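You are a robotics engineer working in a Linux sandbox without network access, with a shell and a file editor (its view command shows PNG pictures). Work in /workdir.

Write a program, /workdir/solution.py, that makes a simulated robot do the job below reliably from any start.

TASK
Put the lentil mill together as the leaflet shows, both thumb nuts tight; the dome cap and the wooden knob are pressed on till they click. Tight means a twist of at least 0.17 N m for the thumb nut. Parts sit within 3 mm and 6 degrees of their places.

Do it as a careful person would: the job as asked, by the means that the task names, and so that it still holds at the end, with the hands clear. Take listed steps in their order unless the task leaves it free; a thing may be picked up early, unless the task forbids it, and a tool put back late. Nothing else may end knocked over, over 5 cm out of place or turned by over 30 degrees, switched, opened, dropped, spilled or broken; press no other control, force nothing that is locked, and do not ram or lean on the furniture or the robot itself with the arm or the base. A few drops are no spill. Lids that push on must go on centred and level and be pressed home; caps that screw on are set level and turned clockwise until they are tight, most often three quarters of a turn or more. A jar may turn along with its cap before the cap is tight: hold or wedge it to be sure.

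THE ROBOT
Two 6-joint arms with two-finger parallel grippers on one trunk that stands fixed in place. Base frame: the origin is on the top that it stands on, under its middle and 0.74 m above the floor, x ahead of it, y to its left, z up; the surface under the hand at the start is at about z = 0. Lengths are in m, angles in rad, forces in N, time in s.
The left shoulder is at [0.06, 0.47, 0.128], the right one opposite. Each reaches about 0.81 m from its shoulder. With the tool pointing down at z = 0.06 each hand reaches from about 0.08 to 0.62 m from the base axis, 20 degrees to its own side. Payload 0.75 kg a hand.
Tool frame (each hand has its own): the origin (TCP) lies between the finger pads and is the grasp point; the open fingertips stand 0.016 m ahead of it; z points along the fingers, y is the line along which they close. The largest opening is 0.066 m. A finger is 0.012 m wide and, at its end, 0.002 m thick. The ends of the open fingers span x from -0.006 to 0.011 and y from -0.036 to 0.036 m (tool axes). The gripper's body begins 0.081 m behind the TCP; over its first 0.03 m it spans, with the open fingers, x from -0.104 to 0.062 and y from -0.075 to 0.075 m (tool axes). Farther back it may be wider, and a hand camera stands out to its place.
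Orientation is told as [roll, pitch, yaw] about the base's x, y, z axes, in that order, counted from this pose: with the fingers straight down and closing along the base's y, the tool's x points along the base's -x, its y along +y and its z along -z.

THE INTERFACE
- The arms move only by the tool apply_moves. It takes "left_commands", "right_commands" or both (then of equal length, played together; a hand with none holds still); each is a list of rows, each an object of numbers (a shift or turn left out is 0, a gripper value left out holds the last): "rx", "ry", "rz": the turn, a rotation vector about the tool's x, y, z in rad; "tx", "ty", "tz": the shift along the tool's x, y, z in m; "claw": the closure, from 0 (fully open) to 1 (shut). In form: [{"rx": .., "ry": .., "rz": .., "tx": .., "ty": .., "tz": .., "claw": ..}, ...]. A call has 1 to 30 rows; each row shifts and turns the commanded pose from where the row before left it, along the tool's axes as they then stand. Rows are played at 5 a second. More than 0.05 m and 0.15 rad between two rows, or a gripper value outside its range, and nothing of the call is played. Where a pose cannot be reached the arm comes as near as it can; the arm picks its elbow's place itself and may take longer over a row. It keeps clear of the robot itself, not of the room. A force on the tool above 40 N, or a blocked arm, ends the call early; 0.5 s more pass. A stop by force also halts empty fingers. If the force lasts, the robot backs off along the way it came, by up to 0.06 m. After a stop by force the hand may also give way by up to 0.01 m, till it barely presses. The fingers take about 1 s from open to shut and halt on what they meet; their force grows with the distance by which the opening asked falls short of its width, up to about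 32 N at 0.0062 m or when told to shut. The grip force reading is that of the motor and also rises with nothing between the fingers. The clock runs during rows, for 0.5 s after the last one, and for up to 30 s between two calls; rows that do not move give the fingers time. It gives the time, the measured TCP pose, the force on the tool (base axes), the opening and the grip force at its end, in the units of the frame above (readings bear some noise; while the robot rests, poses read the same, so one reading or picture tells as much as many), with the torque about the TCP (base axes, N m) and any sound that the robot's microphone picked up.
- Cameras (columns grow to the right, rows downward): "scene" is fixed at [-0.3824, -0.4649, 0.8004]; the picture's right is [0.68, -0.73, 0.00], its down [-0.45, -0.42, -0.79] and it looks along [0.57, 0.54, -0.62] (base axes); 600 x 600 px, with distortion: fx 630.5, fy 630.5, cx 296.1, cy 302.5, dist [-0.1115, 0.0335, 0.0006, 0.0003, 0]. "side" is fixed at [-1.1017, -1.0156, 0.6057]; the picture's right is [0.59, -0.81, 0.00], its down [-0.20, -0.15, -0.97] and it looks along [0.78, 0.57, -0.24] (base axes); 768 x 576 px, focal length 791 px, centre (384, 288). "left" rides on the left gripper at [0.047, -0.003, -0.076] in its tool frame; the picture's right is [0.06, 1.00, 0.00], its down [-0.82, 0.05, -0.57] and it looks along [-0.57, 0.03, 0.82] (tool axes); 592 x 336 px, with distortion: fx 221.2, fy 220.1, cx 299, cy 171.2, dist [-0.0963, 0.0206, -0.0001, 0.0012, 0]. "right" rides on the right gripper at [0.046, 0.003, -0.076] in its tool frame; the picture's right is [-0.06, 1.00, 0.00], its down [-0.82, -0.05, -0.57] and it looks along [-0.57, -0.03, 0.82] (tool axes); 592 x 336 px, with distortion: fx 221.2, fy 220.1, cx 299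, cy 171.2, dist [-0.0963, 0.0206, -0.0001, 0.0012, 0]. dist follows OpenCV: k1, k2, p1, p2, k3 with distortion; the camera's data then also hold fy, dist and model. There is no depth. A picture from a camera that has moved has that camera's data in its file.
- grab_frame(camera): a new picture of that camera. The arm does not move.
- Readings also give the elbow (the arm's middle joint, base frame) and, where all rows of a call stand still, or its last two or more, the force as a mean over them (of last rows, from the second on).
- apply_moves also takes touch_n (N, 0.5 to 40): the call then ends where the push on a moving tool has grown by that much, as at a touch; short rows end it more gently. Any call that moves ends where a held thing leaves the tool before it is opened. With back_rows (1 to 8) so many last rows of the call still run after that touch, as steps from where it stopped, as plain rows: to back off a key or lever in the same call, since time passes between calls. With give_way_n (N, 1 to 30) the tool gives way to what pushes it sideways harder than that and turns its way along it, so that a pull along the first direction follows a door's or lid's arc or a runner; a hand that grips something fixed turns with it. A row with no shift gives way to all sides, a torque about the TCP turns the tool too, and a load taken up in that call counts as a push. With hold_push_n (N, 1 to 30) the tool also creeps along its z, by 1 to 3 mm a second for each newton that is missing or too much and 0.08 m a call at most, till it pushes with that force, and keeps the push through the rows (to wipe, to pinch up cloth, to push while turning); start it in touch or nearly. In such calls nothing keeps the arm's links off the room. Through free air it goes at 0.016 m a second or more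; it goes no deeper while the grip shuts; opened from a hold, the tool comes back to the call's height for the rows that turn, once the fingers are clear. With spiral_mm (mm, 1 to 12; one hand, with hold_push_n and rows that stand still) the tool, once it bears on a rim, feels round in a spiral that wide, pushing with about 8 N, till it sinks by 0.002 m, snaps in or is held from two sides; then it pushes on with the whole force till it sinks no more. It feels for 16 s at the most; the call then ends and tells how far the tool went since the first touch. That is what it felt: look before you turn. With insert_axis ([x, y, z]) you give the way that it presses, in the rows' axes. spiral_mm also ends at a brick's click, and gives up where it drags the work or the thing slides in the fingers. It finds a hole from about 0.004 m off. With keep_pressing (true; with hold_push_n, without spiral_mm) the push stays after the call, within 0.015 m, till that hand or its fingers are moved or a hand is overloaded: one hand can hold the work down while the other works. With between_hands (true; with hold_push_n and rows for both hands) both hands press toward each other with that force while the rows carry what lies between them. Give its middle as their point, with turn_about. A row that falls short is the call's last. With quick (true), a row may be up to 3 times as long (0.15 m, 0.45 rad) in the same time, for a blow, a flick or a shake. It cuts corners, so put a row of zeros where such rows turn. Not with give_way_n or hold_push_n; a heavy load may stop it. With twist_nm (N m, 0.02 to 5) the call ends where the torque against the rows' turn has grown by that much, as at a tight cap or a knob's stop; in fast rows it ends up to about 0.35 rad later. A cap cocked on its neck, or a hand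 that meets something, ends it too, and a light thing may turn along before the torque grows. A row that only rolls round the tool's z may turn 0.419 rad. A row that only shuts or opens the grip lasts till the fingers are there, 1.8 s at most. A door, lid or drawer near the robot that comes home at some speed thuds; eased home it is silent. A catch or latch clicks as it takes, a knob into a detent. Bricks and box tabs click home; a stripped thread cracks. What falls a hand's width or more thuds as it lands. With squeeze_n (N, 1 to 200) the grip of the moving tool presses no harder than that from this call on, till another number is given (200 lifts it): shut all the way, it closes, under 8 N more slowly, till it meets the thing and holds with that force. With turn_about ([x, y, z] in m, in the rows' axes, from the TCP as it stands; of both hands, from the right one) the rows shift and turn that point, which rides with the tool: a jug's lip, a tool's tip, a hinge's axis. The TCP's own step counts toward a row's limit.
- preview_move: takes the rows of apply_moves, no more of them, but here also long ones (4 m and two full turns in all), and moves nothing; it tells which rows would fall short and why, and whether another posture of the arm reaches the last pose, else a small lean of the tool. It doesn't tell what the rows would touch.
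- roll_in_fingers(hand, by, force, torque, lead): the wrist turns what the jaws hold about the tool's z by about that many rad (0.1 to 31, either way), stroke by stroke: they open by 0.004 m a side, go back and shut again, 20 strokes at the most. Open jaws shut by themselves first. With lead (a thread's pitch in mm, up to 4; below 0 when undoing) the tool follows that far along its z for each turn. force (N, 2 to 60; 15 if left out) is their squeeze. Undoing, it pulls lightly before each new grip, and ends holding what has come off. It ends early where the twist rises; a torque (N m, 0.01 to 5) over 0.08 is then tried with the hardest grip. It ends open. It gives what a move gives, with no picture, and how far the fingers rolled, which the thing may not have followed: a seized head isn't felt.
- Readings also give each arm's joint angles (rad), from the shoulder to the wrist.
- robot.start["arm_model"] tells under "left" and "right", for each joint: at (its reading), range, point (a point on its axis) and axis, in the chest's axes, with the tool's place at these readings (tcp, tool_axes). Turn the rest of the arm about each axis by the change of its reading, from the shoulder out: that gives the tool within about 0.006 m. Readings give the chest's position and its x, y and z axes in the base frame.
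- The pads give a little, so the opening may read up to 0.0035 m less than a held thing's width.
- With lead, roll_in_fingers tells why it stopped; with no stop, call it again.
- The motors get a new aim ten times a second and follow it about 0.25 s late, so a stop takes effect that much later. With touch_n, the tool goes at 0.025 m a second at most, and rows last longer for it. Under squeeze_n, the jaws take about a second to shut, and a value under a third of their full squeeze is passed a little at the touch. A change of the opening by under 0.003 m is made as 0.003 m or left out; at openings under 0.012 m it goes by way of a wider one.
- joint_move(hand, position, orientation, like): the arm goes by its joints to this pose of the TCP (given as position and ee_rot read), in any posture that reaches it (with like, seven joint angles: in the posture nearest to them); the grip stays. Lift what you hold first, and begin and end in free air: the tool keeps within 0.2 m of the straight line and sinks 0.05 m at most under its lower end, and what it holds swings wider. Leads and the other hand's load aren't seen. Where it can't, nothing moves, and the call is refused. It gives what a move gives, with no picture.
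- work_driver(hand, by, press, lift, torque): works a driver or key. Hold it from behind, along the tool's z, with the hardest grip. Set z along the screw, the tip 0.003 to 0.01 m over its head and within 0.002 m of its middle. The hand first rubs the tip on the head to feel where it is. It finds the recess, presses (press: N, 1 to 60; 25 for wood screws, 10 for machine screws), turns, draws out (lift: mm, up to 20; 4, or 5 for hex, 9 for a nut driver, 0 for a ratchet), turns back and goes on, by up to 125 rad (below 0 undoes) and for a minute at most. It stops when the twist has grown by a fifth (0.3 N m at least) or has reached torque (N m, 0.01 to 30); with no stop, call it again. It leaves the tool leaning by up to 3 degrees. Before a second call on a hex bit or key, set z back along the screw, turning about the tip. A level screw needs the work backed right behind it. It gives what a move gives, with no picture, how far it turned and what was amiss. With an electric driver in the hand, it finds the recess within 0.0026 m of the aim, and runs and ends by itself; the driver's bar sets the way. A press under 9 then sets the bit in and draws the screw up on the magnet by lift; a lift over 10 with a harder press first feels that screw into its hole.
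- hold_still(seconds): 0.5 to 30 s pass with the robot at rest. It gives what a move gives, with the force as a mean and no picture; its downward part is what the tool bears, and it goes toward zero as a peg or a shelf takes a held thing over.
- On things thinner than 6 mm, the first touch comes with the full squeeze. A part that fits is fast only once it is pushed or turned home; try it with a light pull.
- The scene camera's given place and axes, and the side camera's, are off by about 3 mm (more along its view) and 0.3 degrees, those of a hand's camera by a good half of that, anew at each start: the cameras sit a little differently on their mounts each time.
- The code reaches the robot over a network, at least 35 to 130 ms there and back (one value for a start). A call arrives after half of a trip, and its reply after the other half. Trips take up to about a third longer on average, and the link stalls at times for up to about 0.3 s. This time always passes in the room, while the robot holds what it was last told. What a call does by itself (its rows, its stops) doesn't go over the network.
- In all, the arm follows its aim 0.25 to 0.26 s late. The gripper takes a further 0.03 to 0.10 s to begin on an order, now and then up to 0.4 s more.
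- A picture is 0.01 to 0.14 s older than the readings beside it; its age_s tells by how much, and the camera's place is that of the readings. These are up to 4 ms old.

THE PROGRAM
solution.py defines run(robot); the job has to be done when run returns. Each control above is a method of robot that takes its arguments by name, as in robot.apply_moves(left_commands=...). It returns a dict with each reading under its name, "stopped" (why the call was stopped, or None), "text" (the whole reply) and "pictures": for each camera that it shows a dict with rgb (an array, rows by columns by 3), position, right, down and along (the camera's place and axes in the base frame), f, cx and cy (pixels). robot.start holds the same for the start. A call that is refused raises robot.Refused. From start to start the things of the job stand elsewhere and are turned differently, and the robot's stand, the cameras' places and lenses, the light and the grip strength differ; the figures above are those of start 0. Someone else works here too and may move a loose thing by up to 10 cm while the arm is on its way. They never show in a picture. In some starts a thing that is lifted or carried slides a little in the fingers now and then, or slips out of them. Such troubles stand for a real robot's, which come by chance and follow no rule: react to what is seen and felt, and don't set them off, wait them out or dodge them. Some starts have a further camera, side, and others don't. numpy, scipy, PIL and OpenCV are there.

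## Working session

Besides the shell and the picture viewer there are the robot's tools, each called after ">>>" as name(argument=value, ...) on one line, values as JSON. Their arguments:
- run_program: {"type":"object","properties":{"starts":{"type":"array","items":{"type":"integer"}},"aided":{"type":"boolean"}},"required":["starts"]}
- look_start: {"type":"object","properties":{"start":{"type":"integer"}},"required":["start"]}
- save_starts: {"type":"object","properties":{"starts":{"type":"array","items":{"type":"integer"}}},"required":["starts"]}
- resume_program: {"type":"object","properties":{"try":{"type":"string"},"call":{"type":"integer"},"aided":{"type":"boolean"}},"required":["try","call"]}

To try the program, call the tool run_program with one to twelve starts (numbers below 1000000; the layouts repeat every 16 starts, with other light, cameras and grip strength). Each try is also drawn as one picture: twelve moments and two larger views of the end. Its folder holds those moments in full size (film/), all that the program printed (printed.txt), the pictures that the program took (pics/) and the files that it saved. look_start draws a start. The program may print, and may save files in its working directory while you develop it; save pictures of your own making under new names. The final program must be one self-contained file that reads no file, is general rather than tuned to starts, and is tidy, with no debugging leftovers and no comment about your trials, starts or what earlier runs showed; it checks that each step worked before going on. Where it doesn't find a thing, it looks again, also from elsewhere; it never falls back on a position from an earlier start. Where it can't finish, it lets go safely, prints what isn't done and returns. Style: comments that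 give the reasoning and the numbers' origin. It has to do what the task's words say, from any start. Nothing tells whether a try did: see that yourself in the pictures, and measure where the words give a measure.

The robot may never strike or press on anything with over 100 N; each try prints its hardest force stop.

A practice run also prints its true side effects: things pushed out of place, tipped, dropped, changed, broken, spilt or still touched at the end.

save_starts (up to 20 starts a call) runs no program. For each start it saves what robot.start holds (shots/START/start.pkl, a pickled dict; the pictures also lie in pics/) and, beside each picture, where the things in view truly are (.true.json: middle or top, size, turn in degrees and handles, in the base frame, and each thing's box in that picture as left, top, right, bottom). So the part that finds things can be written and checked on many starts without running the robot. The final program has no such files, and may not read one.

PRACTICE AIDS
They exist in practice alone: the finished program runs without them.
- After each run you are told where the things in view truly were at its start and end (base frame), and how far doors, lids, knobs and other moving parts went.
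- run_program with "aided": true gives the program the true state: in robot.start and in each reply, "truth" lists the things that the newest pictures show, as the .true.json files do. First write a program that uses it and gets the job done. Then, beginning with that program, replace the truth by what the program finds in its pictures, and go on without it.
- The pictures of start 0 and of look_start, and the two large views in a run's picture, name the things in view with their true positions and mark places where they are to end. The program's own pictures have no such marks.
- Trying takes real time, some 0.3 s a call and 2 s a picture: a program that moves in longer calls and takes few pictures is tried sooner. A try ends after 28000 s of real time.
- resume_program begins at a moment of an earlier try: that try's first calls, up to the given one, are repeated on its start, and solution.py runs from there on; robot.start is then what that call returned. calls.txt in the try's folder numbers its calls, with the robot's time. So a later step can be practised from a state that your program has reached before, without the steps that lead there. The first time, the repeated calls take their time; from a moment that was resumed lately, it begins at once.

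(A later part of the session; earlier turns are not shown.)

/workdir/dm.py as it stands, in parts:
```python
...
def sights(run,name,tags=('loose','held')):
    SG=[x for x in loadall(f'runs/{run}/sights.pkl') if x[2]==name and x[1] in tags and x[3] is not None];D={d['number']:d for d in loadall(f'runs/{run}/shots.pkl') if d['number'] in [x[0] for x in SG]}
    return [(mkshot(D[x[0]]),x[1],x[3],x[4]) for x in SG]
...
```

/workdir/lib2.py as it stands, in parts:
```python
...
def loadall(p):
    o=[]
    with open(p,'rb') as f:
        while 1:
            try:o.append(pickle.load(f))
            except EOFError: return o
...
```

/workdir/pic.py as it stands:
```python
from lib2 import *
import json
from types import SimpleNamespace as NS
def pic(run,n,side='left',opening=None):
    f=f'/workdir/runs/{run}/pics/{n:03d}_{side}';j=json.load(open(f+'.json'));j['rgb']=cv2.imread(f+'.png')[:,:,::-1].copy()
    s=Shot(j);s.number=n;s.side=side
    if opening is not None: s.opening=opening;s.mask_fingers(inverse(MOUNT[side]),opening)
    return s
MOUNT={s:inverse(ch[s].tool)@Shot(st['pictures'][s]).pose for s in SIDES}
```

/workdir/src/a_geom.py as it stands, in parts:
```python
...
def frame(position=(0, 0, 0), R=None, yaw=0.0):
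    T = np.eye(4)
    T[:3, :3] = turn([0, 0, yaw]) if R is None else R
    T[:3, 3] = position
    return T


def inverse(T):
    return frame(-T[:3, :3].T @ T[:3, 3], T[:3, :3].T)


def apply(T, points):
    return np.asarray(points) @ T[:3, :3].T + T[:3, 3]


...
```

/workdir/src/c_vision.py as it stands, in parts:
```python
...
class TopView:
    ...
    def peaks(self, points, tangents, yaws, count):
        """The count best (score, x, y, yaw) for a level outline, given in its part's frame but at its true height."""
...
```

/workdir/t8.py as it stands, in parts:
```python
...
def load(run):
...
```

>>> run_program(starts=[189,190,191,192,193,194,195,196,197,198,199,200])

```text
start 189: the program ran to its end; ended at 1321 s after 716 calls; force stops 0; side effects: none; picture: runs/045_start189/film.png
truly, at the start (base frame, m): flour drawer middle [0.207, 0.171, 0.019], turned -62.0 degrees; spindle middle [0.463, -0.079, 0.059], turned -57.0 degrees; cone burr middle [0.416, -0.168, 0.01], turned -68.0 degrees; ring burr middle [0.234, 0.005, 0.01], turned 119.0 degrees; hopper middle [0.265, 0.299, 0.018], turned 9.0 degrees; spacer collar middle [0.155, -0.102, 0.005], turned -14.0 degrees; mill crank middle [0.337, -0.099, 0.013], turned 123.0 degrees; thumb nut middle [0.461, 0.373, 0.008], turned -56.0 degrees; thumb nut middle [0.49, 0.043, 0.008], turned 156.0 degrees; dome cap middle [0.265, -0.093, 0.007], turned -36.0 degrees; wooden knob middle [0.468, -0.154, 0.015], turned 17.0 degrees; mill leaflet middle [0.625, 0.099, 0.133], turned -88.0 degrees; spindle block middle [0.463, -0.079, 0.009], turned -57.0 degrees; red tape gun middle [0.364, -0.365, 0.029], turned 0.0 degrees
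truly, at the end (base frame, m): flour drawer middle [0.326, 0.07, 0.027], turned -90.0 degrees; spindle middle [0.345, 0.069, 0.098], turned -92.0 degrees; cone burr middle [0.345, 0.07, 0.076], turned -92.0 degrees; ring burr middle [0.346, 0.07, 0.076], turned -90.0 degrees; hopper middle [0.345, 0.069, 0.104], turned 90.0 degrees; spacer collar middle [0.345, 0.069, 0.128], turned 135.0 degrees; mill crank middle [0.344, 0.037, 0.143], turned -92.0 degrees; thumb nut middle [0.345, 0.0, 0.098], turned -172.0 degrees; thumb nut middle [0.345, 0.14, 0.098], turned -122.0 degrees; dome cap middle [0.345, 0.068, 0.152], turned 156.0 degrees; wooden knob middle [0.343, 0.003, 0.154], turned 93.0 degrees; wheat box middle [0.382, -0.491, 0.02], turned -92.0 degrees; mung bean box middle [0.308, -0.491, 0.02], turned -88.0 degrees; red tape gun middle [0.364, -0.365, 0.029], turned 0.0 degrees; cress seed box middle [0.456, -0.491, 0.02], turned -94.0 degrees; brown carton left wall middle [0.35, -0.645, 0.011], turned to 2.0 degrees (shut 90.0, open 0.0)
truly, parts that move: brown carton left wall turns from 90 (shut) to 0 (open) degrees: 2 at the start, 2 to 2 on the way, 2 at the end; brown carton left top flap turns from 90 (shut) to 0 (open) degrees: 0 at the start, 0 to 0 on the way, 0 at the end; brown carton left bottom flap turns from 90 (shut) to 0 (open) degrees: 0 at the start, 0 to 0 on the way, 0 at the end
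Mishap with the dome cap: stopped in row 7 (left hand): the held thing left the tool
The mill is put together.

start 190: the program ran to its end; ended at 1163 s after 628 calls; force stops 0; side effects: none; picture: runs/045_start190/film.png
truly, at the start (base frame, m): flour drawer middle [0.203, 0.27, 0.019], turned -90.0 degrees; spindle middle [0.463, -0.051, 0.059], turned -117.0 degrees; cone burr middle [0.223, -0.061, 0.01], turned 110.0 degrees; ring burr middle [0.2, 0.075, 0.01], turned -94.0 degrees; hopper middle [0.235, 0.433, 0.018], turned 85.0 degrees; spacer collar middle [0.228, 0.169, 0.005], turned 51.0 degrees; mill crank middle [0.526, -0.17, 0.013], turned -148.0 degrees; thumb nut middle [0.331, 0.279, 0.008], turned 68.0 degrees; thumb nut middle [0.417, 0.387, 0.008], turned 79.0 degrees; dome cap middle [0.196, -0.163, 0.007], turned -5.0 degrees; wooden knob middle [0.272, -0.215, 0.015], turned -91.0 degrees; spindle block middle [0.463, -0.051, 0.009], turned -117.0 degrees; red tape gun middle [0.364, -0.315, 0.029], turned 0.0 degrees; mill leaflet middle [0.621, 0.153, 0.133], turned -87.0 degrees
truly, at the end (base frame, m): flour drawer middle [0.326, 0.119, 0.027], turned -90.0 degrees; spindle middle [0.345, 0.12, 0.098], turned -179.0 degrees; cone burr middle [0.345, 0.121, 0.076], turned 90.0 degrees; ring burr middle [0.345, 0.12, 0.076], turned -90.0 degrees; hopper middle [0.345, 0.121, 0.104], turned 90.0 degrees; spacer collar middle [0.345, 0.121, 0.127], turned -5.0 degrees; mill crank middle [0.345, 0.089, 0.143], turned -89.0 degrees; thumb nut middle [0.345, 0.19, 0.098], turned -65.0 degrees; thumb nut middle [0.345, 0.05, 0.098], turned 5.0 degrees; dome cap middle [0.345, 0.12, 0.151], turned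 -63.0 degrees; wooden knob middle [0.346, 0.056, 0.155], turned -153.0 degrees; wheat box middle [0.382, -0.441, 0.02], turned -92.0 degrees; mung bean box middle [0.308, -0.441, 0.02], turned -88.0 degrees; cress seed box middle [0.456, -0.441, 0.02], turned -94.0 degrees; red tape gun middle [0.364, -0.315, 0.029], turned 0.0 degrees; red pepper tin middle [0.232, -0.441, 0.02], turned -90.0 degrees
The mill is put together.

start 191: the program ran to its end; ended at 1155 s after 635 calls; force stops 0; side effects: none; picture: runs/045_start191/film.png
truly, at the start (base frame, m): flour drawer middle [0.21, 0.224, 0.019], turned 2.0 degrees; spindle middle [0.395, -0.07, 0.059], turned -86.0 degrees; cone burr middle [0.376, 0.238, 0.01], turned 65.0 degrees; ring burr middle [0.089, -0.069, 0.01], turned 1.0 degrees; hopper middle [0.273, 0.387, 0.018], turned -97.0 degrees; spacer collar middle [0.167, 0.073, 0.005], turned 146.0 degrees; mill crank middle [0.376, -0.219, 0.013], turned -143.0 degrees; thumb nut middle [0.44, 0.353, 0.008], turned -31.0 degrees; thumb nut middle [0.17, 0.135, 0.008], turned -49.0 degrees; dome cap middle [0.542, -0.195, 0.007], turned 44.0 degrees; wooden knob middle [0.309, -0.148, 0.015], turned -154.0 degrees; spindle block middle [0.395, -0.07, 0.009], turned -86.0 degrees; mill leaflet middle [0.595, 0.098, 0.133], turned -87.0 degrees; red tape gun middle [0.364, -0.365, 0.029], turned 0.0 degrees
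truly, at the end (base frame, m): flour drawer middle [0.326, 0.07, 0.027], turned -91.0 degrees; spindle middle [0.345, 0.07, 0.098], turned -90.0 degrees; cone burr middle [0.345, 0.07, 0.076], turned 90.0 degrees; ring burr middle [0.345, 0.07, 0.076], turned 90.0 degrees; hopper middle [0.346, 0.069, 0.104], turned -90.0 degrees; spacer collar middle [0.345, 0.069, 0.127], turned 84.0 degrees; mill crank middle [0.345, 0.038, 0.143], turned -90.0 degrees; thumb nut middle [0.345, 0.14, 0.098], turned -120.0 degrees; thumb nut middle [0.345, 0.0, 0.098], turned -104.0 degrees; dome cap middle [0.345, 0.069, 0.151], turned -157.0 degrees; wooden knob middle [0.345, 0.004, 0.155], turned -66.0 degrees; wheat box middle [0.382, -0.491, 0.02], turned -92.0 degrees; red tape gun middle [0.364, -0.365, 0.029], turned 0.0 degrees; mung bean box middle [0.308, -0.491, 0.02], turned -88.0 degrees; cress seed box middle [0.456, -0.491, 0.02], turned -94.0 degrees; red pepper tin middle [0.232, -0.491, 0.02], turned -90.0 degrees
The mill is put together.

start 192: the program ran to its end; ended at 1173 s after 664 calls; force stops 0; side effects: none; picture: runs/045_start192/film.png
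truly, at the start (base frame, m): flour drawer middle [0.232, 0.301, 0.019], turned 39.0 degrees; spindle middle [0.405, -0.025, 0.059], turned -88.0 degrees; cone burr middle [0.136, -0.068, 0.01], turned 87.0 degrees; ring burr middle [0.275, -0.045, 0.01], turned 70.0 degrees; hopper middle [0.475, 0.406, 0.018], turned -176.0 degrees; spacer collar middle [0.122, -0.147, 0.005], turned 171.0 degrees; mill crank middle [0.164, 0.097, 0.013], turned 18.0 degrees; thumb nut middle [0.208, 0.186, 0.008], turned -146.0 degrees; thumb nut middle [0.363, 0.484, 0.008], turned 163.0 degrees; dome cap middle [0.396, -0.205, 0.007], turned -145.0 degrees; wooden knob middle [0.357, -0.094, 0.015], turned -97.0 degrees; mung bean box middle [0.308, -0.441, 0.02], turned -88.0 degrees; red pepper tin middle [0.232, -0.441, 0.02], turned -90.0 degrees; wheat box middle [0.382, -0.441, 0.02], turned -92.0 degrees; brown carton left bottom flap middle [0.258, -0.595, 0.011], turned to 0.0 degrees (shut 90.0, open 0.0); brown carton left wall middle [0.35, -0.595, 0.011], turned to 2.0 degrees (shut 90.0, open 0.0)
truly, at the end (base frame, m): flour drawer middle [0.326, 0.119, 0.027], turned -90.0 degrees; spindle middle [0.345, 0.12, 0.098], turned -91.0 degrees; cone burr middle [0.345, 0.12, 0.076], turned -1.0 degrees; ring burr middle [0.345, 0.12, 0.076], turned 90.0 degrees; hopper middle [0.346, 0.12, 0.104], turned -90.0 degrees; spacer collar middle [0.346, 0.119, 0.127], turned 167.0 degrees; mill crank middle [0.345, 0.087, 0.143], turned -91.0 degrees; thumb nut middle [0.345, 0.05, 0.098], turned 129.0 degrees; thumb nut middle [0.345, 0.19, 0.098], turned 81.0 degrees; dome cap middle [0.346, 0.119, 0.152], turned 34.0 degrees; wooden knob middle [0.344, 0.054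, 0.155], turned 94.0 degrees; wheat box middle [0.382, -0.441, 0.02], turned -92.0 degrees; mung bean box middle [0.308, -0.441, 0.02], turned -88.0 degrees; cress seed box middle [0.456, -0.441, 0.02], turned -94.0 degrees; red tape gun middle [0.364, -0.315, 0.029], turned 0.0 degrees; brown carton left wall middle [0.35, -0.595, 0.011], turned to 2.0 degrees (shut 90.0, open 0.0)
truly, parts that move: brown carton left bottom flap turns from 90 (shut) to 0 (open) degrees: 0 at the start, 0 to 0 on the way, 0 at the end; brown carton left wall turns from 90 (shut) to 0 (open) degrees: 2 at the start, 2 to 2 on the way, 2 at the end
The mill is put together.

start 193: the program ran to its end; ended at 1300 s after 690 calls; force stops 0; side effects: none; picture: runs/045_start193/film.png
truly, at the start (base frame, m): flour drawer middle [0.366, 0.301, 0.019], turned -83.0 degrees; spindle middle [0.416, -0.093, 0.059], turned -100.0 degrees; cone burr middle [0.396, -0.167, 0.01], turned 67.0 degrees; ring burr middle [0.181, -0.051, 0.01], turned -142.0 degrees; hopper middle [0.371, 0.438, 0.018], turned 14.0 degrees; spacer collar middle [0.225, 0.045, 0.005], turned -36.0 degrees; mill crank middle [0.283, -0.086, 0.013], turned 12.0 degrees; thumb nut middle [0.204, 0.242, 0.008], turned 60.0 degrees; thumb nut middle [0.195, 0.146, 0.008], turned -59.0 degrees; dome cap middle [0.143, -0.131, 0.007], turned -61.0 degrees; wooden knob middle [0.263, -0.221, 0.015], turned -156.0 degrees; spindle block middle [0.416, -0.093, 0.009], turned -100.0 degrees; mill leaflet middle [0.587, 0.139, 0.133], turned -91.0 degrees; red tape gun middle [0.364, -0.365, 0.029], turned 0.0 degrees
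truly, at the end (base frame, m): flour drawer middle [0.326, 0.069, 0.027], turned -90.0 degrees; spindle middle [0.345, 0.069, 0.098], turned -90.0 degrees; cone burr middle [0.345, 0.07, 0.076], turned 0.0 degrees; ring burr middle [0.345, 0.07, 0.076], turned -90.0 degrees; hopper middle [0.345, 0.069, 0.104], turned 90.0 degrees; spacer collar middle [0.345, 0.069, 0.127], turned -96.0 degrees; mill crank middle [0.345, 0.037, 0.143], turned -90.0 degrees; thumb nut middle [0.345, 0.0, 0.098], turned -6.0 degrees; thumb nut middle [0.345, 0.14, 0.098], turned -140.0 degrees; dome cap middle [0.345, 0.068, 0.152], turned 42.0 degrees; wooden knob middle [0.344, 0.003, 0.155], turned 146.0 degrees; wheat box middle [0.382, -0.491, 0.02], turned -92.0 degrees; mung bean box middle [0.308, -0.491, 0.02], turned -88.0 degrees; red tape gun middle [0.364, -0.365, 0.029], turned 0.0 degrees; cress seed box middle [0.456, -0.491, 0.02], turned -94.0 degrees; red pepper tin middle [0.232, -0.491, 0.02], turned -90.0 degrees
truly, parts that move: brown carton left wall turns from 90 (shut) to 0 (open) degrees: 2 at the start, 2 to 2 on the way, 2 at the end
The mill is put together.

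start 194: the program ran to its end; ended at 1140 s after 624 calls; force stops 0; side effects: none; picture: runs/045_start194/film.png
truly, at the start (base frame, m): flour drawer middle [0.192, 0.134, 0.019], turned 3.0 degrees; spindle middle [0.377, -0.127, 0.059], turned -111.0 degrees; cone burr middle [0.268, -0.084, 0.01], turned 51.0 degrees; ring burr middle [0.184, 0.007, 0.01], turned -34.0 degrees; hopper middle [0.254, 0.347, 0.018], turned 147.0 degrees; spacer collar middle [0.429, 0.126, 0.005], turned 83.0 degrees; mill crank middle [0.24, -0.241, 0.013], turned 168.0 degrees; thumb nut middle [0.428, 0.194, 0.008], turned -164.0 degrees; thumb nut middle [0.382, 0.242, 0.008], turned -101.0 degrees; dome cap middle [0.271, -0.13, 0.007], turned -1.0 degrees; wooden knob middle [0.395, -0.25, 0.015], turned 77.0 degrees; spindle block middle [0.377, -0.127, 0.009], turned -111.0 degrees; mill leaflet middle [0.591, 0.018, 0.133], turned -98.0 degrees; red tape gun middle [0.364, -0.365, 0.029], turned 0.0 degrees
truly, at the end (base frame, m): flour drawer middle [0.326, 0.069, 0.027], turned -90.0 degrees; spindle middle [0.345, 0.07, 0.098], turned -90.0 degrees; cone burr middle [0.345, 0.07, 0.076], turned -90.0 degrees; ring burr middle [0.346, 0.07, 0.076], turned 90.0 degrees; hopper middle [0.345, 0.07, 0.104], turned 90.0 degrees; spacer collar middle [0.345, 0.069, 0.128], turned 23.0 degrees; mill crank middle [0.345, 0.037, 0.143], turned -90.0 degrees; thumb nut middle [0.345, 0.14, 0.098], turned 97.0 degrees; thumb nut middle [0.345, 0.0, 0.098], turned 159.0 degrees; dome cap middle [0.345, 0.069, 0.152], turned 29.0 degrees; wooden knob middle [0.345, 0.004, 0.154], turned 174.0 degrees; wheat box middle [0.382, -0.491,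 0.02], turned -92.0 degrees; mung bean box middle [0.308, -0.491, 0.02], turned -88.0 degrees; red tape gun middle [0.364, -0.365, 0.029], turned 0.0 degrees; cress seed box middle [0.456, -0.491, 0.02], turned -94.0 degrees; red pepper tin middle [0.232, -0.491, 0.02], turned -90.0 degrees
truly, parts that move: brown carton left bottom flap turns from 90 (shut) to 0 (open) degrees: 0 at the start, 0 to 0 on the way, 0 at the end
The mill is put together.

start 195: the program ran to its end; ended at 1222 s after 698 calls; force stops 0; side effects: none; picture: runs/045_start195/film.png
truly, at the start (base frame, m): flour drawer middle [0.236, 0.251, 0.019], turned -106.0 degrees; spindle middle [0.288, -0.087, 0.059], turned -88.0 degrees; cone burr middle [0.23, 0.014, 0.01], turned 3.0 degrees; ring burr middle [0.33, -0.258, 0.01], turned 80.0 degrees; hopper middle [0.412, 0.326, 0.018], turned 1.0 degrees; spacer collar middle [0.47, -0.198, 0.005], turned -4.0 degrees; mill crank middle [0.185, 0.074, 0.013], turned 95.0 degrees; thumb nut middle [0.45, 0.204, 0.008], turned 112.0 degrees; thumb nut middle [0.462, 0.132, 0.008], turned -93.0 degrees; dome cap middle [0.392, -0.076, 0.007], turned -164.0 degrees; wooden knob middle [0.239, -0.156, 0.015], turned -104.0 degrees; spindle block middle [0.288, -0.087, 0.009], turned -88.0 degrees; mill leaflet middle [0.61, 0.014, 0.133], turned -90.0 degrees; red tape gun middle [0.364, -0.365, 0.029], turned 0.0 degrees
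truly, at the end (base frame, m): flour drawer middle [0.326, 0.069, 0.027], turned -90.0 degrees; spindle middle [0.345, 0.07, 0.098], turned -91.0 degrees; cone burr middle [0.345, 0.07, 0.076], turned -91.0 degrees; ring burr middle [0.344, 0.07, 0.076], turned 90.0 degrees; hopper middle [0.346, 0.069, 0.104], turned 90.0 degrees; spacer collar middle [0.346, 0.069, 0.127], turned -169.0 degrees; mill crank middle [0.344, 0.038, 0.143], turned -91.0 degrees; thumb nut middle [0.345, 0.0, 0.098], turned 21.0 degrees; thumb nut middle [0.345, 0.14, 0.098], turned -171.0 degrees; dome cap middle [0.345, 0.069, 0.151], turned -1.0 degrees; wooden knob middle [0.344, 0.004, 0.155], turned -11.0 degrees; wheat box middle [0.382, -0.491, 0.02], turned -92.0 degrees; red tape gun middle [0.364, -0.365, 0.029], turned 0.0 degrees; mung bean box middle [0.308, -0.491, 0.02], turned -88.0 degrees; cress seed box middle [0.456, -0.491, 0.02], turned -94.0 degrees; red pepper tin middle [0.232, -0.491, 0.02], turned -90.0 degrees
The mill is put together.

start 196: the program ran to its end; ended at 1287 s after 690 calls; force stops 0; side effects: none; picture: runs/045_start196/film.png
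truly, at the start (base frame, m): flour drawer middle [0.212, 0.166, 0.019], turned -168.0 degrees; spindle middle [0.436, -0.083, 0.059], turned -107.0 degrees; cone burr middle [0.136, 0.05, 0.01], turned -53.0 degrees; ring burr middle [0.255, -0.099, 0.01], turned -169.0 degrees; hopper middle [0.238, 0.349, 0.018], turned -34.0 degrees; spacer collar middle [0.375, -0.27, 0.005], turned -171.0 degrees; mill crank middle [0.148, -0.16, 0.013], turned 92.0 degrees; thumb nut middle [0.447, 0.194, 0.008], turned 62.0 degrees; thumb nut middle [0.242, 0.062, 0.008], turned 110.0 degrees; dome cap middle [0.449, 0.135, 0.007], turned 3.0 degrees; wooden knob middle [0.318, -0.072, 0.015], turned -24.0 degrees; spindle block middle [0.436, -0.083, 0.009], turned -107.0 degrees; mill leaflet middle [0.584, 0.121, 0.133], turned -89.0 degrees; red tape gun middle [0.364, -0.365, 0.029], turned 0.0 degrees
truly, at the end (base frame, m): flour drawer middle [0.326, 0.069, 0.027], turned -90.0 degrees; spindle middle [0.345, 0.07, 0.098], turned -88.0 degrees; cone burr middle [0.345, 0.07, 0.076], turned -178.0 degrees; ring burr middle [0.346, 0.07, 0.076], turned -90.0 degrees; hopper middle [0.345, 0.07, 0.104], turned -90.0 degrees; spacer collar middle [0.345, 0.07, 0.127], turned -7.0 degrees; mill crank middle [0.345, 0.038, 0.143], turned -89.0 degrees; thumb nut middle [0.345, 0.0, 0.098], turned 12.0 degrees; thumb nut middle [0.345, 0.14, 0.098], turned 28.0 degrees; dome cap middle [0.345, 0.069, 0.151], turned -56.0 degrees; wooden knob middle [0.346, 0.004, 0.155], turned -7.0 degrees; wheat box middle [0.382, -0.491, 0.02], turned -92.0 degrees; red tape gun middle [0.364, -0.365, 0.029], turned 0.0 degrees; mung bean box middle [0.308, -0.491, 0.02], turned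 -88.0 degrees; cress seed box middle [0.456, -0.491, 0.02], turned -94.0 degrees; red pepper tin middle [0.232, -0.491, 0.02], turned -90.0 degrees
Mishap with the mill crank: stopped in row 9 (right hand): the held thing left the tool
The mill is put together.

start 197: the program ran to its end; ended at 1212 s after 654 calls; force stops 0; side effects: none; picture: runs/045_start197/film.png
truly, at the start (base frame, m): flour drawer middle [0.187, 0.189, 0.019], turned -106.0 degrees; spindle middle [0.404, -0.115, 0.059], turned -63.0 degrees; cone burr middle [0.438, 0.117, 0.01], turned 85.0 degrees; ring burr middle [0.097, 0.025, 0.01], turned -84.0 degrees; hopper middle [0.339, 0.375, 0.018], turned -124.0 degrees; spacer collar middle [0.249, -0.02, 0.005], turned 177.0 degrees; mill crank middle [0.293, -0.204, 0.013], turned 92.0 degrees; thumb nut middle [0.288, 0.225, 0.008], turned 163.0 degrees; thumb nut middle [0.195, -0.012, 0.008], turned -151.0 degrees; dome cap middle [0.527, -0.212, 0.007], turned 142.0 degrees; wooden knob middle [0.357, -0.213, 0.015], turned -6.0 degrees; spindle block middle [0.404, -0.115, 0.009], turned -63.0 degrees; mill leaflet middle [0.62, 0.122, 0.133], turned -89.0 degrees; red tape gun middle [0.364, -0.365, 0.029], turned 0.0 degrees
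truly, at the end (base frame, m): flour drawer middle [0.326, 0.069, 0.027], turned -90.0 degrees; spindle middle [0.345, 0.069, 0.098], turned -88.0 degrees; cone burr middle [0.345, 0.069, 0.076], turned 2.0 degrees; ring burr middle [0.344, 0.07, 0.076], turned 90.0 degrees; hopper middle [0.345, 0.069, 0.104], turned -90.0 degrees; spacer collar middle [0.345, 0.069, 0.127], turned 131.0 degrees; mill crank middle [0.344, 0.037, 0.143], turned -90.0 degrees; thumb nut middle [0.345, 0.0, 0.098], turned 68.0 degrees; thumb nut middle [0.345, 0.14, 0.098], turned 14.0 degrees; dome cap middle [0.344, 0.068, 0.152], turned 6.0 degrees; wooden knob middle [0.345, 0.003, 0.154], turned 7.0 degrees; wheat box middle [0.382, -0.491, 0.02], turned -92.0 degrees; red tape gun middle [0.364, -0.365, 0.029], turned 0.0 degrees; mung bean box middle [0.308, -0.491, 0.02], turned -88.0 degrees; cress seed box middle [0.456, -0.491, 0.02], turned -94.0 degrees; red pepper tin middle [0.232, -0.491, 0.02], turned -90.0 degrees
The mill is put together.

start 198: the program ran to its end; ended at 1223 s after 676 calls; force stops 0; side effects: none; picture: runs/045_start198/film.png
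truly, at the start (base frame, m): flour drawer middle [0.188, 0.213, 0.019], turned 44.0 degrees; spindle middle [0.446, -0.087, 0.059], turned -110.0 degrees; cone burr middle [0.29, -0.204, 0.01], turned 121.0 degrees; ring burr middle [0.213, -0.078, 0.01], turned -31.0 degrees; hopper middle [0.457, 0.378, 0.018], turned -100.0 degrees; spacer collar middle [0.235, -0.195, 0.005], turned 108.0 degrees; mill crank middle [0.435, -0.242, 0.013], turned -90.0 degrees; thumb nut middle [0.191, 0.327, 0.008], turned 25.0 degrees; thumb nut middle [0.205, 0.008, 0.008], turned 106.0 degrees; dome cap middle [0.215, -0.152, 0.007], turned 60.0 degrees; wooden knob middle [0.451, 0.031, 0.015], turned 7.0 degrees; spindle block middle [0.446, -0.087, 0.009], turned -110.0 degrees; mill leaflet middle [0.616, 0.02, 0.133], turned -89.0 degrees; red tape gun middle [0.364, -0.365, 0.029], turned 0.0 degrees
truly, at the end (base frame, m): flour drawer middle [0.326, 0.069, 0.027], turned -90.0 degrees; spindle middle [0.345, 0.07, 0.098], turned -89.0 degrees; cone burr middle [0.345, 0.07, 0.076], turned -179.0 degrees; ring burr middle [0.345, 0.07, 0.076], turned 90.0 degrees; hopper middle [0.345, 0.07, 0.104], turned -90.0 degrees; spacer collar middle [0.345, 0.07, 0.127], turned -52.0 degrees; mill crank middle [0.345, 0.039, 0.143], turned -90.0 degrees; thumb nut middle [0.345, 0.14, 0.098], turned -58.0 degrees; thumb nut middle [0.345, 0.0, 0.098], turned 52.0 degrees; dome cap middle [0.345, 0.07, 0.151], turned -105.0 degrees; wooden knob middle [0.345, 0.006, 0.156], turned -68.0 degrees; wheat box middle [0.382, -0.491, 0.02], turned -92.0 degrees; red tape gun middle [0.364, -0.365, 0.029], turned 0.0 degrees; mung bean box middle [0.308, -0.491, 0.02], turned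 -88.0 degrees; cress seed box middle [0.456, -0.491, 0.02], turned -94.0 degrees; red pepper tin middle [0.232, -0.491, 0.02], turned -90.0 degrees
truly, parts that move: brown carton left bottom flap turns from 90 (shut) to 0 (open) degrees: 0 at the start, 0 to 0 on the way, 0 at the end; brown carton left wall turns from 90 (shut) to 0 (open) degrees: 2 at the start, 2 to 2 on the way, 2 at the end
The mill is put together.

start 199: the program ran to its end; ended at 1221 s after 660 calls; force stops 0; side effects: none; picture: runs/045_start199/film.png
truly, at the start (base frame, m): flour drawer middle [0.208, 0.161, 0.019], turned -161.0 degrees; spindle middle [0.389, -0.097, 0.059], turned -123.0 degrees; cone burr middle [0.439, 0.088, 0.01], turned -171.0 degrees; ring burr middle [0.205, 0.034, 0.01], turned -83.0 degrees; hopper middle [0.342, 0.331, 0.018], turned -4.0 degrees; spacer collar middle [0.264, -0.253, 0.005], turned -138.0 degrees; mill crank middle [0.382, -0.239, 0.013], turned -29.0 degrees; thumb nut middle [0.324, 0.438, 0.008], turned -154.0 degrees; thumb nut middle [0.396, 0.225, 0.008], turned -39.0 degrees; dome cap middle [0.295, -0.113, 0.007], turned -172.0 degrees; wooden knob middle [0.052, -0.12, 0.015], turned -25.0 degrees; spindle block middle [0.389, -0.097, 0.009], turned -123.0 degrees; mill leaflet middle [0.604, 0.087, 0.133], turned -84.0 degrees; red tape gun middle [0.364, -0.365, 0.029], turned 0.0 degrees
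truly, at the end (base frame, m): flour drawer middle [0.326, 0.069, 0.027], turned -90.0 degrees; spindle middle [0.345, 0.07, 0.098], turned -90.0 degrees; cone burr middle [0.345, 0.07, 0.076], turned 90.0 degrees; ring burr middle [0.345, 0.07, 0.076], turned 90.0 degrees; hopper middle [0.345, 0.069, 0.104], turned 90.0 degrees; spacer collar middle [0.345, 0.069, 0.127], turned 27.0 degrees; mill crank middle [0.345, 0.037, 0.143], turned -90.0 degrees; thumb nut middle [0.345, 0.0, 0.098], turned 88.0 degrees; thumb nut middle [0.345, 0.14, 0.098], turned -125.0 degrees; dome cap middle [0.345, 0.069, 0.151], turned -175.0 degrees; wooden knob middle [0.345, 0.004, 0.155], turned 52.0 degrees; wheat box middle [0.382, -0.491, 0.02], turned -92.0 degrees; mung bean box middle [0.308, -0.491, 0.02], turned -88.0 degrees; red tape gun middle [0.364, -0.365, 0.029], turned 0.0 degrees; cress seed box middle [0.456, -0.491, 0.02], turned -94.0 degrees; red pepper tin middle [0.232, -0.491, 0.02], turned -90.0 degrees
The mill is put together.

start 200: the program ran to its end; ended at 1185 s after 680 calls; force stops 0; side effects: none; picture: runs/045_start200/film.png
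truly, at the start (base frame, m): flour drawer middle [0.158, 0.227, 0.019], turned -49.0 degrees; spindle middle [0.307, -0.009, 0.059], turned -108.0 degrees; cone burr middle [0.454, 0.055, 0.01], turned -156.0 degrees; ring burr middle [0.449, 0.17, 0.01], turned 155.0 degrees; hopper middle [0.231, 0.397, 0.018], turned -133.0 degrees; spacer collar middle [0.412, -0.138, 0.005], turned -126.0 degrees; mill crank middle [0.207, -0.014, 0.013], turned -5.0 degrees; thumb nut middle [0.37, 0.372, 0.008], turned -115.0 degrees; thumb nut middle [0.478, 0.26, 0.008], turned -65.0 degrees; dome cap middle [0.206, -0.118, 0.007], turned -128.0 degrees; wooden knob middle [0.181, 0.122, 0.015], turned -169.0 degrees; mung bean box middle [0.308, -0.391, 0.02], turned -88.0 degrees; red pepper tin middle [0.232, -0.391, 0.02], turned -90.0 degrees; brown carton left bottom flap middle [0.258, -0.545, 0.011], turned to 0.0 degrees (shut 90.0, open 0.0); wheat box middle [0.382, -0.391, 0.02], turned -92.0 degrees; brown carton left wall middle [0.35, -0.545, 0.011], turned to 2.0 degrees (shut 90.0, open 0.0)
truly, at the end (base frame, m): flour drawer middle [0.326, 0.17, 0.027], turned -90.0 degrees; spindle middle [0.345, 0.169, 0.098], turned 0.0 degrees; cone burr middle [0.345, 0.17, 0.076], turned -180.0 degrees; ring burr middle [0.345, 0.17, 0.076], turned 90.0 degrees; hopper middle [0.345, 0.169, 0.104], turned -90.0 degrees; spacer collar middle [0.345, 0.169, 0.128], turned -33.0 degrees; mill crank middle [0.345, 0.136, 0.143], turned -91.0 degrees; thumb nut middle [0.345, 0.24, 0.098], turned 159.0 degrees; thumb nut middle [0.345, 0.1, 0.098], turned -148.0 degrees; dome cap middle [0.345, 0.168, 0.152], turned -51.0 degrees; wooden knob middle [0.345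, 0.103, 0.154], turned 145.0 degrees; wheat box middle [0.382, -0.391, 0.02], turned -92.0 degrees; mung bean box middle [0.308, -0.391, 0.02], turned -88.0 degrees; cress seed box middle [0.456, -0.391, 0.02], turned -94.0 degrees; brown carton left wall middle [0.35, -0.545, 0.011], turned to 2.0 degrees (shut 90.0, open 0.0); brown carton left top flap middle [0.442, -0.545, 0.011], turned to 0.0 degrees (shut 90.0, open 0.0)
truly, parts that move: brown carton left bottom flap turns from 90 (shut) to 0 (open) degrees: 0 at the start, 0 to 0 on the way, 0 at the end; brown carton left wall turns from 90 (shut) to 0 (open) degrees: 2 at the start, 2 to 2 on the way, 2 at the end; brown carton left top flap turns from 90 (shut) to 0 (open) degrees: 0 at the start, 0 to 0 on the way, 0 at the end
Mishap with the thumb nut: stopped in row 1 (left hand): the held thing left the tool
The mill is put together.
```

```bash
cd /workdir && export PYTHONPATH=/workdir:$PYTHONPATH OPENBLAS_NUM_THREADS=1; cat nuts.py | head -30; cat > tmp/n2.py <<'E'
from pic import *
import os
# start: (x,y,yaw) of both nuts; end: {stud y: yaw}
D={189:([(461,373,-56),(490,43,156)],{0:-172,140:-122}),190:([(331,279,68),(417,387,79)],{190:-65,50:5}),
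191:([(440,353,-31),(170,135,-49)],{140:-120,0:-104}),192:([(208,186,-146),(363,484,163)],{50:129,190:81}),
193:([(204,242,60),(195,146,-59)],{0:-6,140:-140}),194:([(428,194,-164),(382,242,-101)],{140:97,0:159}),
195:([(450,204,112),(462,132,-93)],{0:21,140:-171}),196:([(447,194,62),(242,62,110)],{0:12,140:28}),
197:([(288,225,163),(195,-12,-151)],{0:68,140:14}),198:([(191,327,25),(205,8,106)],{140:-58,0:52}),
199:([(324,438,-154),(396,225,-39)],{0:88,140:-125}),200:([(370,372,-115),(478,260,-65)],{240:159,100:-148})}
for st_,(nuts,end) in D.items():
    d=f'runs/045_start{st_}/pics';seq=[]
    for f in sorted((f for f in os.listdir(d) if f.endswith(('left.json','right.json'))),key=lambda f:int(f.split('_')[0])):
        j=json.load(open(f'{d}/{f}'));side=f.split('_')[1][:-5]
        cam=frame(j['position'],np.array([j['right'],j['down'],j['along']]).T)
        seq.append((side,cam@inverse(MOUNT[side]),f))
    out=[]
    for x,y,yaw in nuts:
        p=np.array([x,y])*1e-3;i=0;res=None;carries=0
        while i<len(seq)-2:
            side,t,f=seq[i]
            if t[2,3]<0.036 and np.linalg.norm(apply(t,(0,0,0.009))[:2]-p)<0.02:
                k=i+1
                if seq[k][1][2,3]>0.09: k+=1
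                t2=seq[k][1];R=t2[:3,:3]@t[:3,:3].T
                yaw+=np.degrees(np.arctan2(R[1,0]-R[0,1],R[0,0]+R[1,1]));p=apply(t2,(0,0,0.009))[:2];i=k;carries+=1
                if t2[2,3]>0.09:
                    ys=min(end,key=lambda v:abs(v-p[1]*1e3))
                    res=(ys,carries,round((yaw-end[ys]+180)%360-180)) if abs(ys-p[1]*1e3)<15 and abs(p[0]-0.345)<0.02 else 'lost track';break
            i+=1
        out.append(res)
    print(st_,out)
E
python3 tmp/n2.py
```

```text
from lib2 import *
import re
for d in sorted(glob.glob(sys.argv[1])):
    last={};first={};aims=[x[0] for x in loadall(d+'/sights.pkl') if x[1]=="held" and x[2]=="thumb nut"]
    with open(d+'/shots.pkl','rb') as f:
        while 1:
            try: s=pickle.load(f)
            except EOFError: break
            for t in s['truth'] or []:
                if t['name']=='thumb nut' and abs(t['centre'][2]-0.098)<0.002: last[round(t['centre'][1]/0.01)]=t['yaw']
                if t['name']=='thumb nut' and s['number'] in aims and t['centre'][2]>0.105: first[round(t['centre'][1]/0.01)]=t['yaw']
    txt=open(d+'/dev.txt').read();peaks=[];turns=[];F=np.median([float(x) for x in re.findall(r'opening \S+ \S+ (\S+)',txt)])
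    for blk in txt.split('STEP thumb nut')[1:]:
        peaks.append([max([float(x) for x in re.findall(r'-?\d\.\d+',l.split('stopped')[0])[1:]]) for l in blk.split('STEP')[0].split('\n') if 'tighten' in l])
    print(d[5:],F,[(float((first[min(first,key=lambda j:abs(j-k))]-last[k]+180)%360-180),p) for k,p in zip(sorted(last,reverse=True),peaks)])
189 [(0, 1, 27), (140, 2, 23)]
190 [(190, 1, 28), (50, 1, 14)]
191 [(140, 1, 29), (0, 1, 26)]
192 [(50, 1, 26), (190, 1, 23)]
193 [(0, 1, 18), (140, 1, 19)]
194 [(140, 1, 25), (0, 1, 26)]
195 [(0, 1, 18), (140, 1, 19)]
196 [(0, 1, 20), (140, 2, 22)]
197 [(0, 1, 37), (140, 2, 30)]
198 [(140, 2, 23), (0, 1, 23)]
199 [(0, 1, 14), (140, 1, 26)]
200 [(240, 1, 27), (100, 1, 24)]
```

View /workdir/runs/045_start200/film.png

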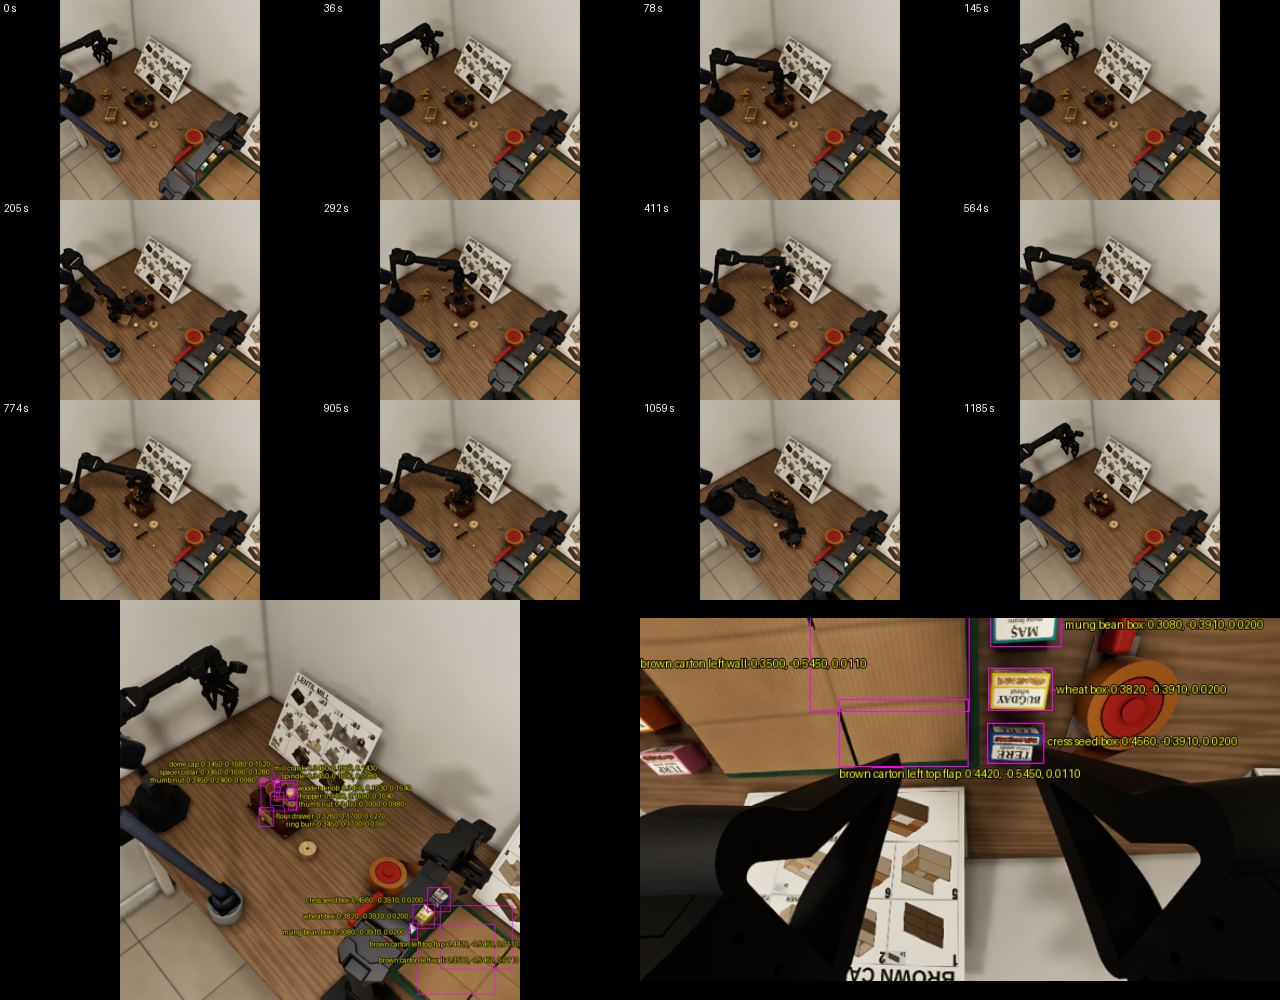

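```bash
cd /workdir && export PYTHONPATH=/workdir:$PYTHONPATH OPENBLAS_NUM_THREADS=1; cat > tmp/n3.py <<'E'
from pic import *
import os,re
def one(d):
    last={};first={};aims=[x[0] for x in loadall(d+'/sights.pkl') if x[1]=="held" and x[2]=="thumb nut"]
    nuts=[]
    with open(d+'/shots.pkl','rb') as f:
        while 1:
            try: s=pickle.load(f)
            except EOFError: break
            for t in s['truth'] or []:
                if t['name']!='thumb nut': continue
                c=t['centre']
                if len(nuts)<2 and c[2]<0.02 and all(np.hypot(c[0]-n[0],c[1]-n[1])>0.01 for n in nuts): nuts.append((c[0],c[1],t['yaw']))
                if abs(c[2]-0.098)<0.002: last[round(c[1]/0.01)]=t['yaw']
                if s['number'] in aims and c[2]>0.105: first[round(c[1]/0.01)]=t['yaw']
    txt=open(d+'/dev.txt').read();peaks=[]
    for blk in txt.split('STEP thumb nut')[1:]:
        peaks.append([l.split('stopped')[0].split('|')[0].strip()[8:50] for l in blk.split('STEP')[0].split('\n') if 'tighten' in l])
    seq=[];p_=d+'/pics'
    for f in sorted((f for f in os.listdir(p_) if f.endswith(('left.json','right.json')) and 'true' not in f),key=lambda f:int(f.split('_')[0])):
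        j=json.load(open(f'{p_}/{f}'));side=f.split('_')[1][:-5]
        cam=frame(j['position'],np.array([j['right'],j['down'],j['along']]).T)
        seq.append((side,cam@inverse(MOUNT[side]),f))
    out=[]
    for x,y,yaw in nuts:
        p=np.array([x,y]);i=0;res=None;carries=0
        while i<len(seq)-2 and last:
            side,t,f=seq[i]
            if t[2,3]<0.036 and np.linalg.norm(apply(t,(0,0,0.009))[:2]-p)<0.02:
                k=i+1
                if seq[k][1][2,3]>0.09: k+=1
                t2=seq[k][1];R=t2[:3,:3]@t[:3,:3].T
                yaw+=np.degrees(np.arctan2(R[1,0]-R[0,1],R[0,0]+R[1,1]));p=apply(t2,(0,0,0.009))[:2];i=k;carries+=1
                if t2[2,3]>0.09:
                    ys=min(last,key=lambda v:abs(v-p[1]*100));fs=min(first,key=lambda v:abs(v-ys))
                    if abs(ys-p[1]*100)<1.5 and abs(p[0]-0.345)<0.02:
                        res=(carries,round((yaw-last[ys]+180)%360-180),round((first[fs]-last[ys]+180)%360-180),peaks[int(ys==min(last))] if len(peaks)==2 else '')
                    break
            i+=1
        out.append(res)
    return d[5:],out
from multiprocessing import Pool
with Pool(6) as P:
    for r in P.imap(one,sorted(glob.glob('runs/037_*')+glob.glob('runs/041_*')+glob.glob('runs/032_*'))):
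        for o in r[1]: print(r[0],o)
E
timeout 400 python3 tmp/n3.py
```

```text
032_start105 (1, 27, 27, ['0.1 0.00 0.29 0.33'])
032_start105 (2, 24, 24, ['0.08 0.00 0.04 0.18 0.13 0.02', '0.08 0.00 0.25 0.18 0.04', '0.08 0.00 0.29 0.11'])
032_start106 None
032_start106 (2, 29, 28, ['0.095 0.00 0.05 0.30 0.14', '0.09 0.00 0.01 0.28 0.29'])
032_start107 (2, 24, 25, ['0.1 0.00 0.18 0.18 0.33 0.05', '0.1 0.00 0.03 0.12 -0.09', '0.095 0.00 0.15 0.08 0.29 0.08'])
032_start107 (1, 27, 27, ['0.1 0.00 0.17 0.27 0.24 0.05', '0.1 0.00 -0.02 0.20 0.30 0.09'])
032_start108 (2, 30, 27, ['0.1 0.00 0.19 0.07', '0.09 0.00 0.34 0.03', '0.1 0.00 0.38'])
032_start108 (1, 21, 20, ['0.095 0.00 0.05 0.31 0.31'])
032_start109 (1, 29, 30, ['0.1 0.00 0.03 0.35 0.39'])
032_start109 (2, 32, 31, ['0.11 0.00 0.15 0.31 0.38'])
032_start110 (1, 29, 24, ['0.13 0.00 0.06 0.22 0.21 0.04', '0.13 0.00 0.10 0.21 0.22 0.01'])
032_start110 (1, 23, 24, ['0.11 0.00 0.20 0.30 0.26'])
032_start111 (1, 28, 28, ['0.09 0.00 0.34 0.32'])
032_start111 (1, 32, 30, ['0.08 0.00 0.17 0.28 0.35'])
032_start112 (1, 27, 26, ['0.09 0.00 0.25 0.37'])
032_start112 (1, 26, 24, ['0.08 0.00 0.22 0.31 0.04', '0.08 0.00 0.02 0.37'])
032_start113 (1, 21, 24, ['0.09 0.00 0.09 0.26 0.27 0.08', '0.09 0.00 -0.02 0.18 0.29 0.06'])
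032_start113 (1, 23, 24, ['0.09 0.00 0.11 0.27 0.23 0.02', '0.08 0.00 0.05 0.23 -0.07'])
032_start114 (1, 25, 25, ['0.115 0.00 0.30 0.24 0.16', '0.12 0.00 0.22 0.19 0.10'])
032_start114 (1, 24, 24, ['0.115 0.00 0.26 0.09', '0.12 0.00 0.28 0.13'])
032_start115 (1, 26, 28, ['0.1 0.00 0.20 -0.01', '0.1 0.00 0.30 0.15', '0.1 0.00 0.33 0.09'])
032_start115 (1, 27, 28, ['0.075 0.00 0.11 0.32 0.39'])
032_start116 (1, 30, 31, ['0.08 0.00 0.20 0.35 0.44'])
032_start116 (2, 29, 30, ['0.08 0.00 0.27 -0.02', '0.08 0.00 0.43'])
037_start129 (1, 21, 24, ['0.09 0.00 0.07 0.21 0.28 0.06', '0.09 0.00 0.14 0.11 0.28 0.13'])
037_start129 (1, 27, 28, ['0.085 0.00 0.06 0.15 0.35 0.25'])
037_start130 (1, 29, 29, ['0.1 0.00 0.41', '0.1 0.00 0.34 0.33'])
037_start130 (1, 27, 27, ['0.1 0.00 0.35 0.22'])
037_start131 (1, 21, 21, ['0.1 0.00 0.10 0.14 0.24 0.20 0.03', '0.1 0.00 0.24 0.06'])
037_start131 (1, 27, 27, ['0.09 0.00 0.17 0.30 0.30'])
037_start132 (1, 30, 31, ['0.08 0.00 0.21 0.35 0.45'])
037_start132 (2, 28, 28, ['0.085 0.00 0.14 0.23 0.34'])
037_start133 (1, 39, 36, ['0.085 0.00 0.21 0.34 0.34'])
037_start133 (2, 28, 27, ['0.1 0.00 0.27 0.30'])
037_start134 (2, 25, 27, ['0.09 0.00 0.24 0.32 0.06', '0.09 0.00 0.11 0.34 0.10'])
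037_start134 (1, 30, 30, ['0.08 0.00 0.28 0.26 0.04', '0.08 0.00 0.10 0.39'])
037_start135 (1, 30, 30, ['0.09 0.00 0.32 0.38'])
037_start135 (1, 30, 30, ['0.09 0.00 0.33 0.31'])
037_start136 (1, 31, 26, ['0.085 0.00 0.23 0.06', '0.08 0.00 0.26 0.11'])
037_start136 (1, 29, 29, ['0.1 0.00 0.05 0.15 0.25 0.39'])
037_start137 (1, 29, 28, ['0.08 0.00 0.27 0.27 0.17', '0.08 0.00 0.08 0.37'])
037_start137 (2, 25, 26, ['0.075 0.00 0.10 0.30 0.38'])
037_start138 (2, 25, 25, ['0.09 0.00 0.38', '0.09 0.00 0.33 0.03'])
037_start138 None
037_start139 (2, 22, 25, ['0.08 0.00 0.05 0.27 0.32'])
037_start139 (1, 29, 27, ['0.06 0.00 0.00 0.25 0.36'])
037_start140 (2, 28, 25, ['0.11 0.00 0.12 0.02 0.20 0.01', '0.11 0.00 0.25 0.00', '0.11 0.00 0.25 0.07'])
037_start140 (1, 22, 21, ['0.085 0.00 0.10 0.24 0.25 0.12', '0.09 0.00 0.05 0.19 -0.11', '0.09 0.00 0.05 0.26 -0.11'])
041_start165 (1, 28, 27, ['0.07 0.00 0.14 0.29 0.35'])
041_start165 (2, 28, 28, ['0.08 0.00 0.17 0.31 0.39'])
041_start166 None
041_start166 (1, 29, 29, ['0.09 0.00 0.33 0.36'])
041_start167 (1, 31, 26, ['0.08 0.00 0.16 0.32 0.18', '0.08 0.00 0.03 0.35 0.18'])
041_start167 (1, 27, 26, ['0.075 0.00 0.26 0.35'])
041_start168 (1, 29, 28, ['0.1 0.00 0.29 0.36'])
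041_start168 (1, 26, 28, ['0.105 0.00 0.31 0.27'])
041_start169 (1, 25, 24, ['0.09 0.00 0.27 0.27 0.15', '0.085 0.00 0.21 0.27 0.15'])
041_start169 (6, 136, 25, ['0.085 0.00 0.15 0.29 0.28'])
041_start170 None
041_start170 None
041_start171 (2, 21, 22, ['0.1 0.00 0.11 0.24 0.16', '0.1 0.00 0.08 0.29 -0.03'])
041_start171 (1, 27, 25, ['0.075 0.00 0.16 0.32 0.28'])
041_start172 (2, 24, 25, ['0.09 0.00 0.05 0.18 0.32 0.30'])
041_start172 (1, 27, 24, ['0.105 0.00 0.00 0.18 0.21 0.00', '0.1 0.00 0.18 0.04', '0.095 0.00 0.18 -0.07', '0.09 0.00 0.16 0.06', '0.09 0.00 0.23 0.04'])
041_start173 (1, 27, 28, ['0.1 0.00 0.14 0.25 0.28 0.02', '0.1 0.00 0.14 0.12 0.36 0.02'])
041_start173 None
041_start174 (1, 24, 23, ['0.11 0.00 0.25 0.31'])
041_start174 (1, 22, 23, ['0.125 0.00 0.17 0.18 0.05', '0.12 0.00 0.08 0.29 0.28'])
041_start175 (1, 21, 21, ['0.1 0.00 0.18 0.10', '0.1 0.00 0.21 0.08', '0.1 0.00 0.23 0.05'])
041_start175 (1, 26, 23, ['0.11 0.00 0.06 0.32 0.22', '0.11 0.00 0.07 0.19 0.04', '0.11 0.00 0.06 0.17 0.23 0.12'])
041_start176 (2, -71, 26, ['0.075 0.00 0.03 0.27 0.38'])
041_start176 (1, 27, 25, ['0.09 0.00 0.24 0.33'])
```

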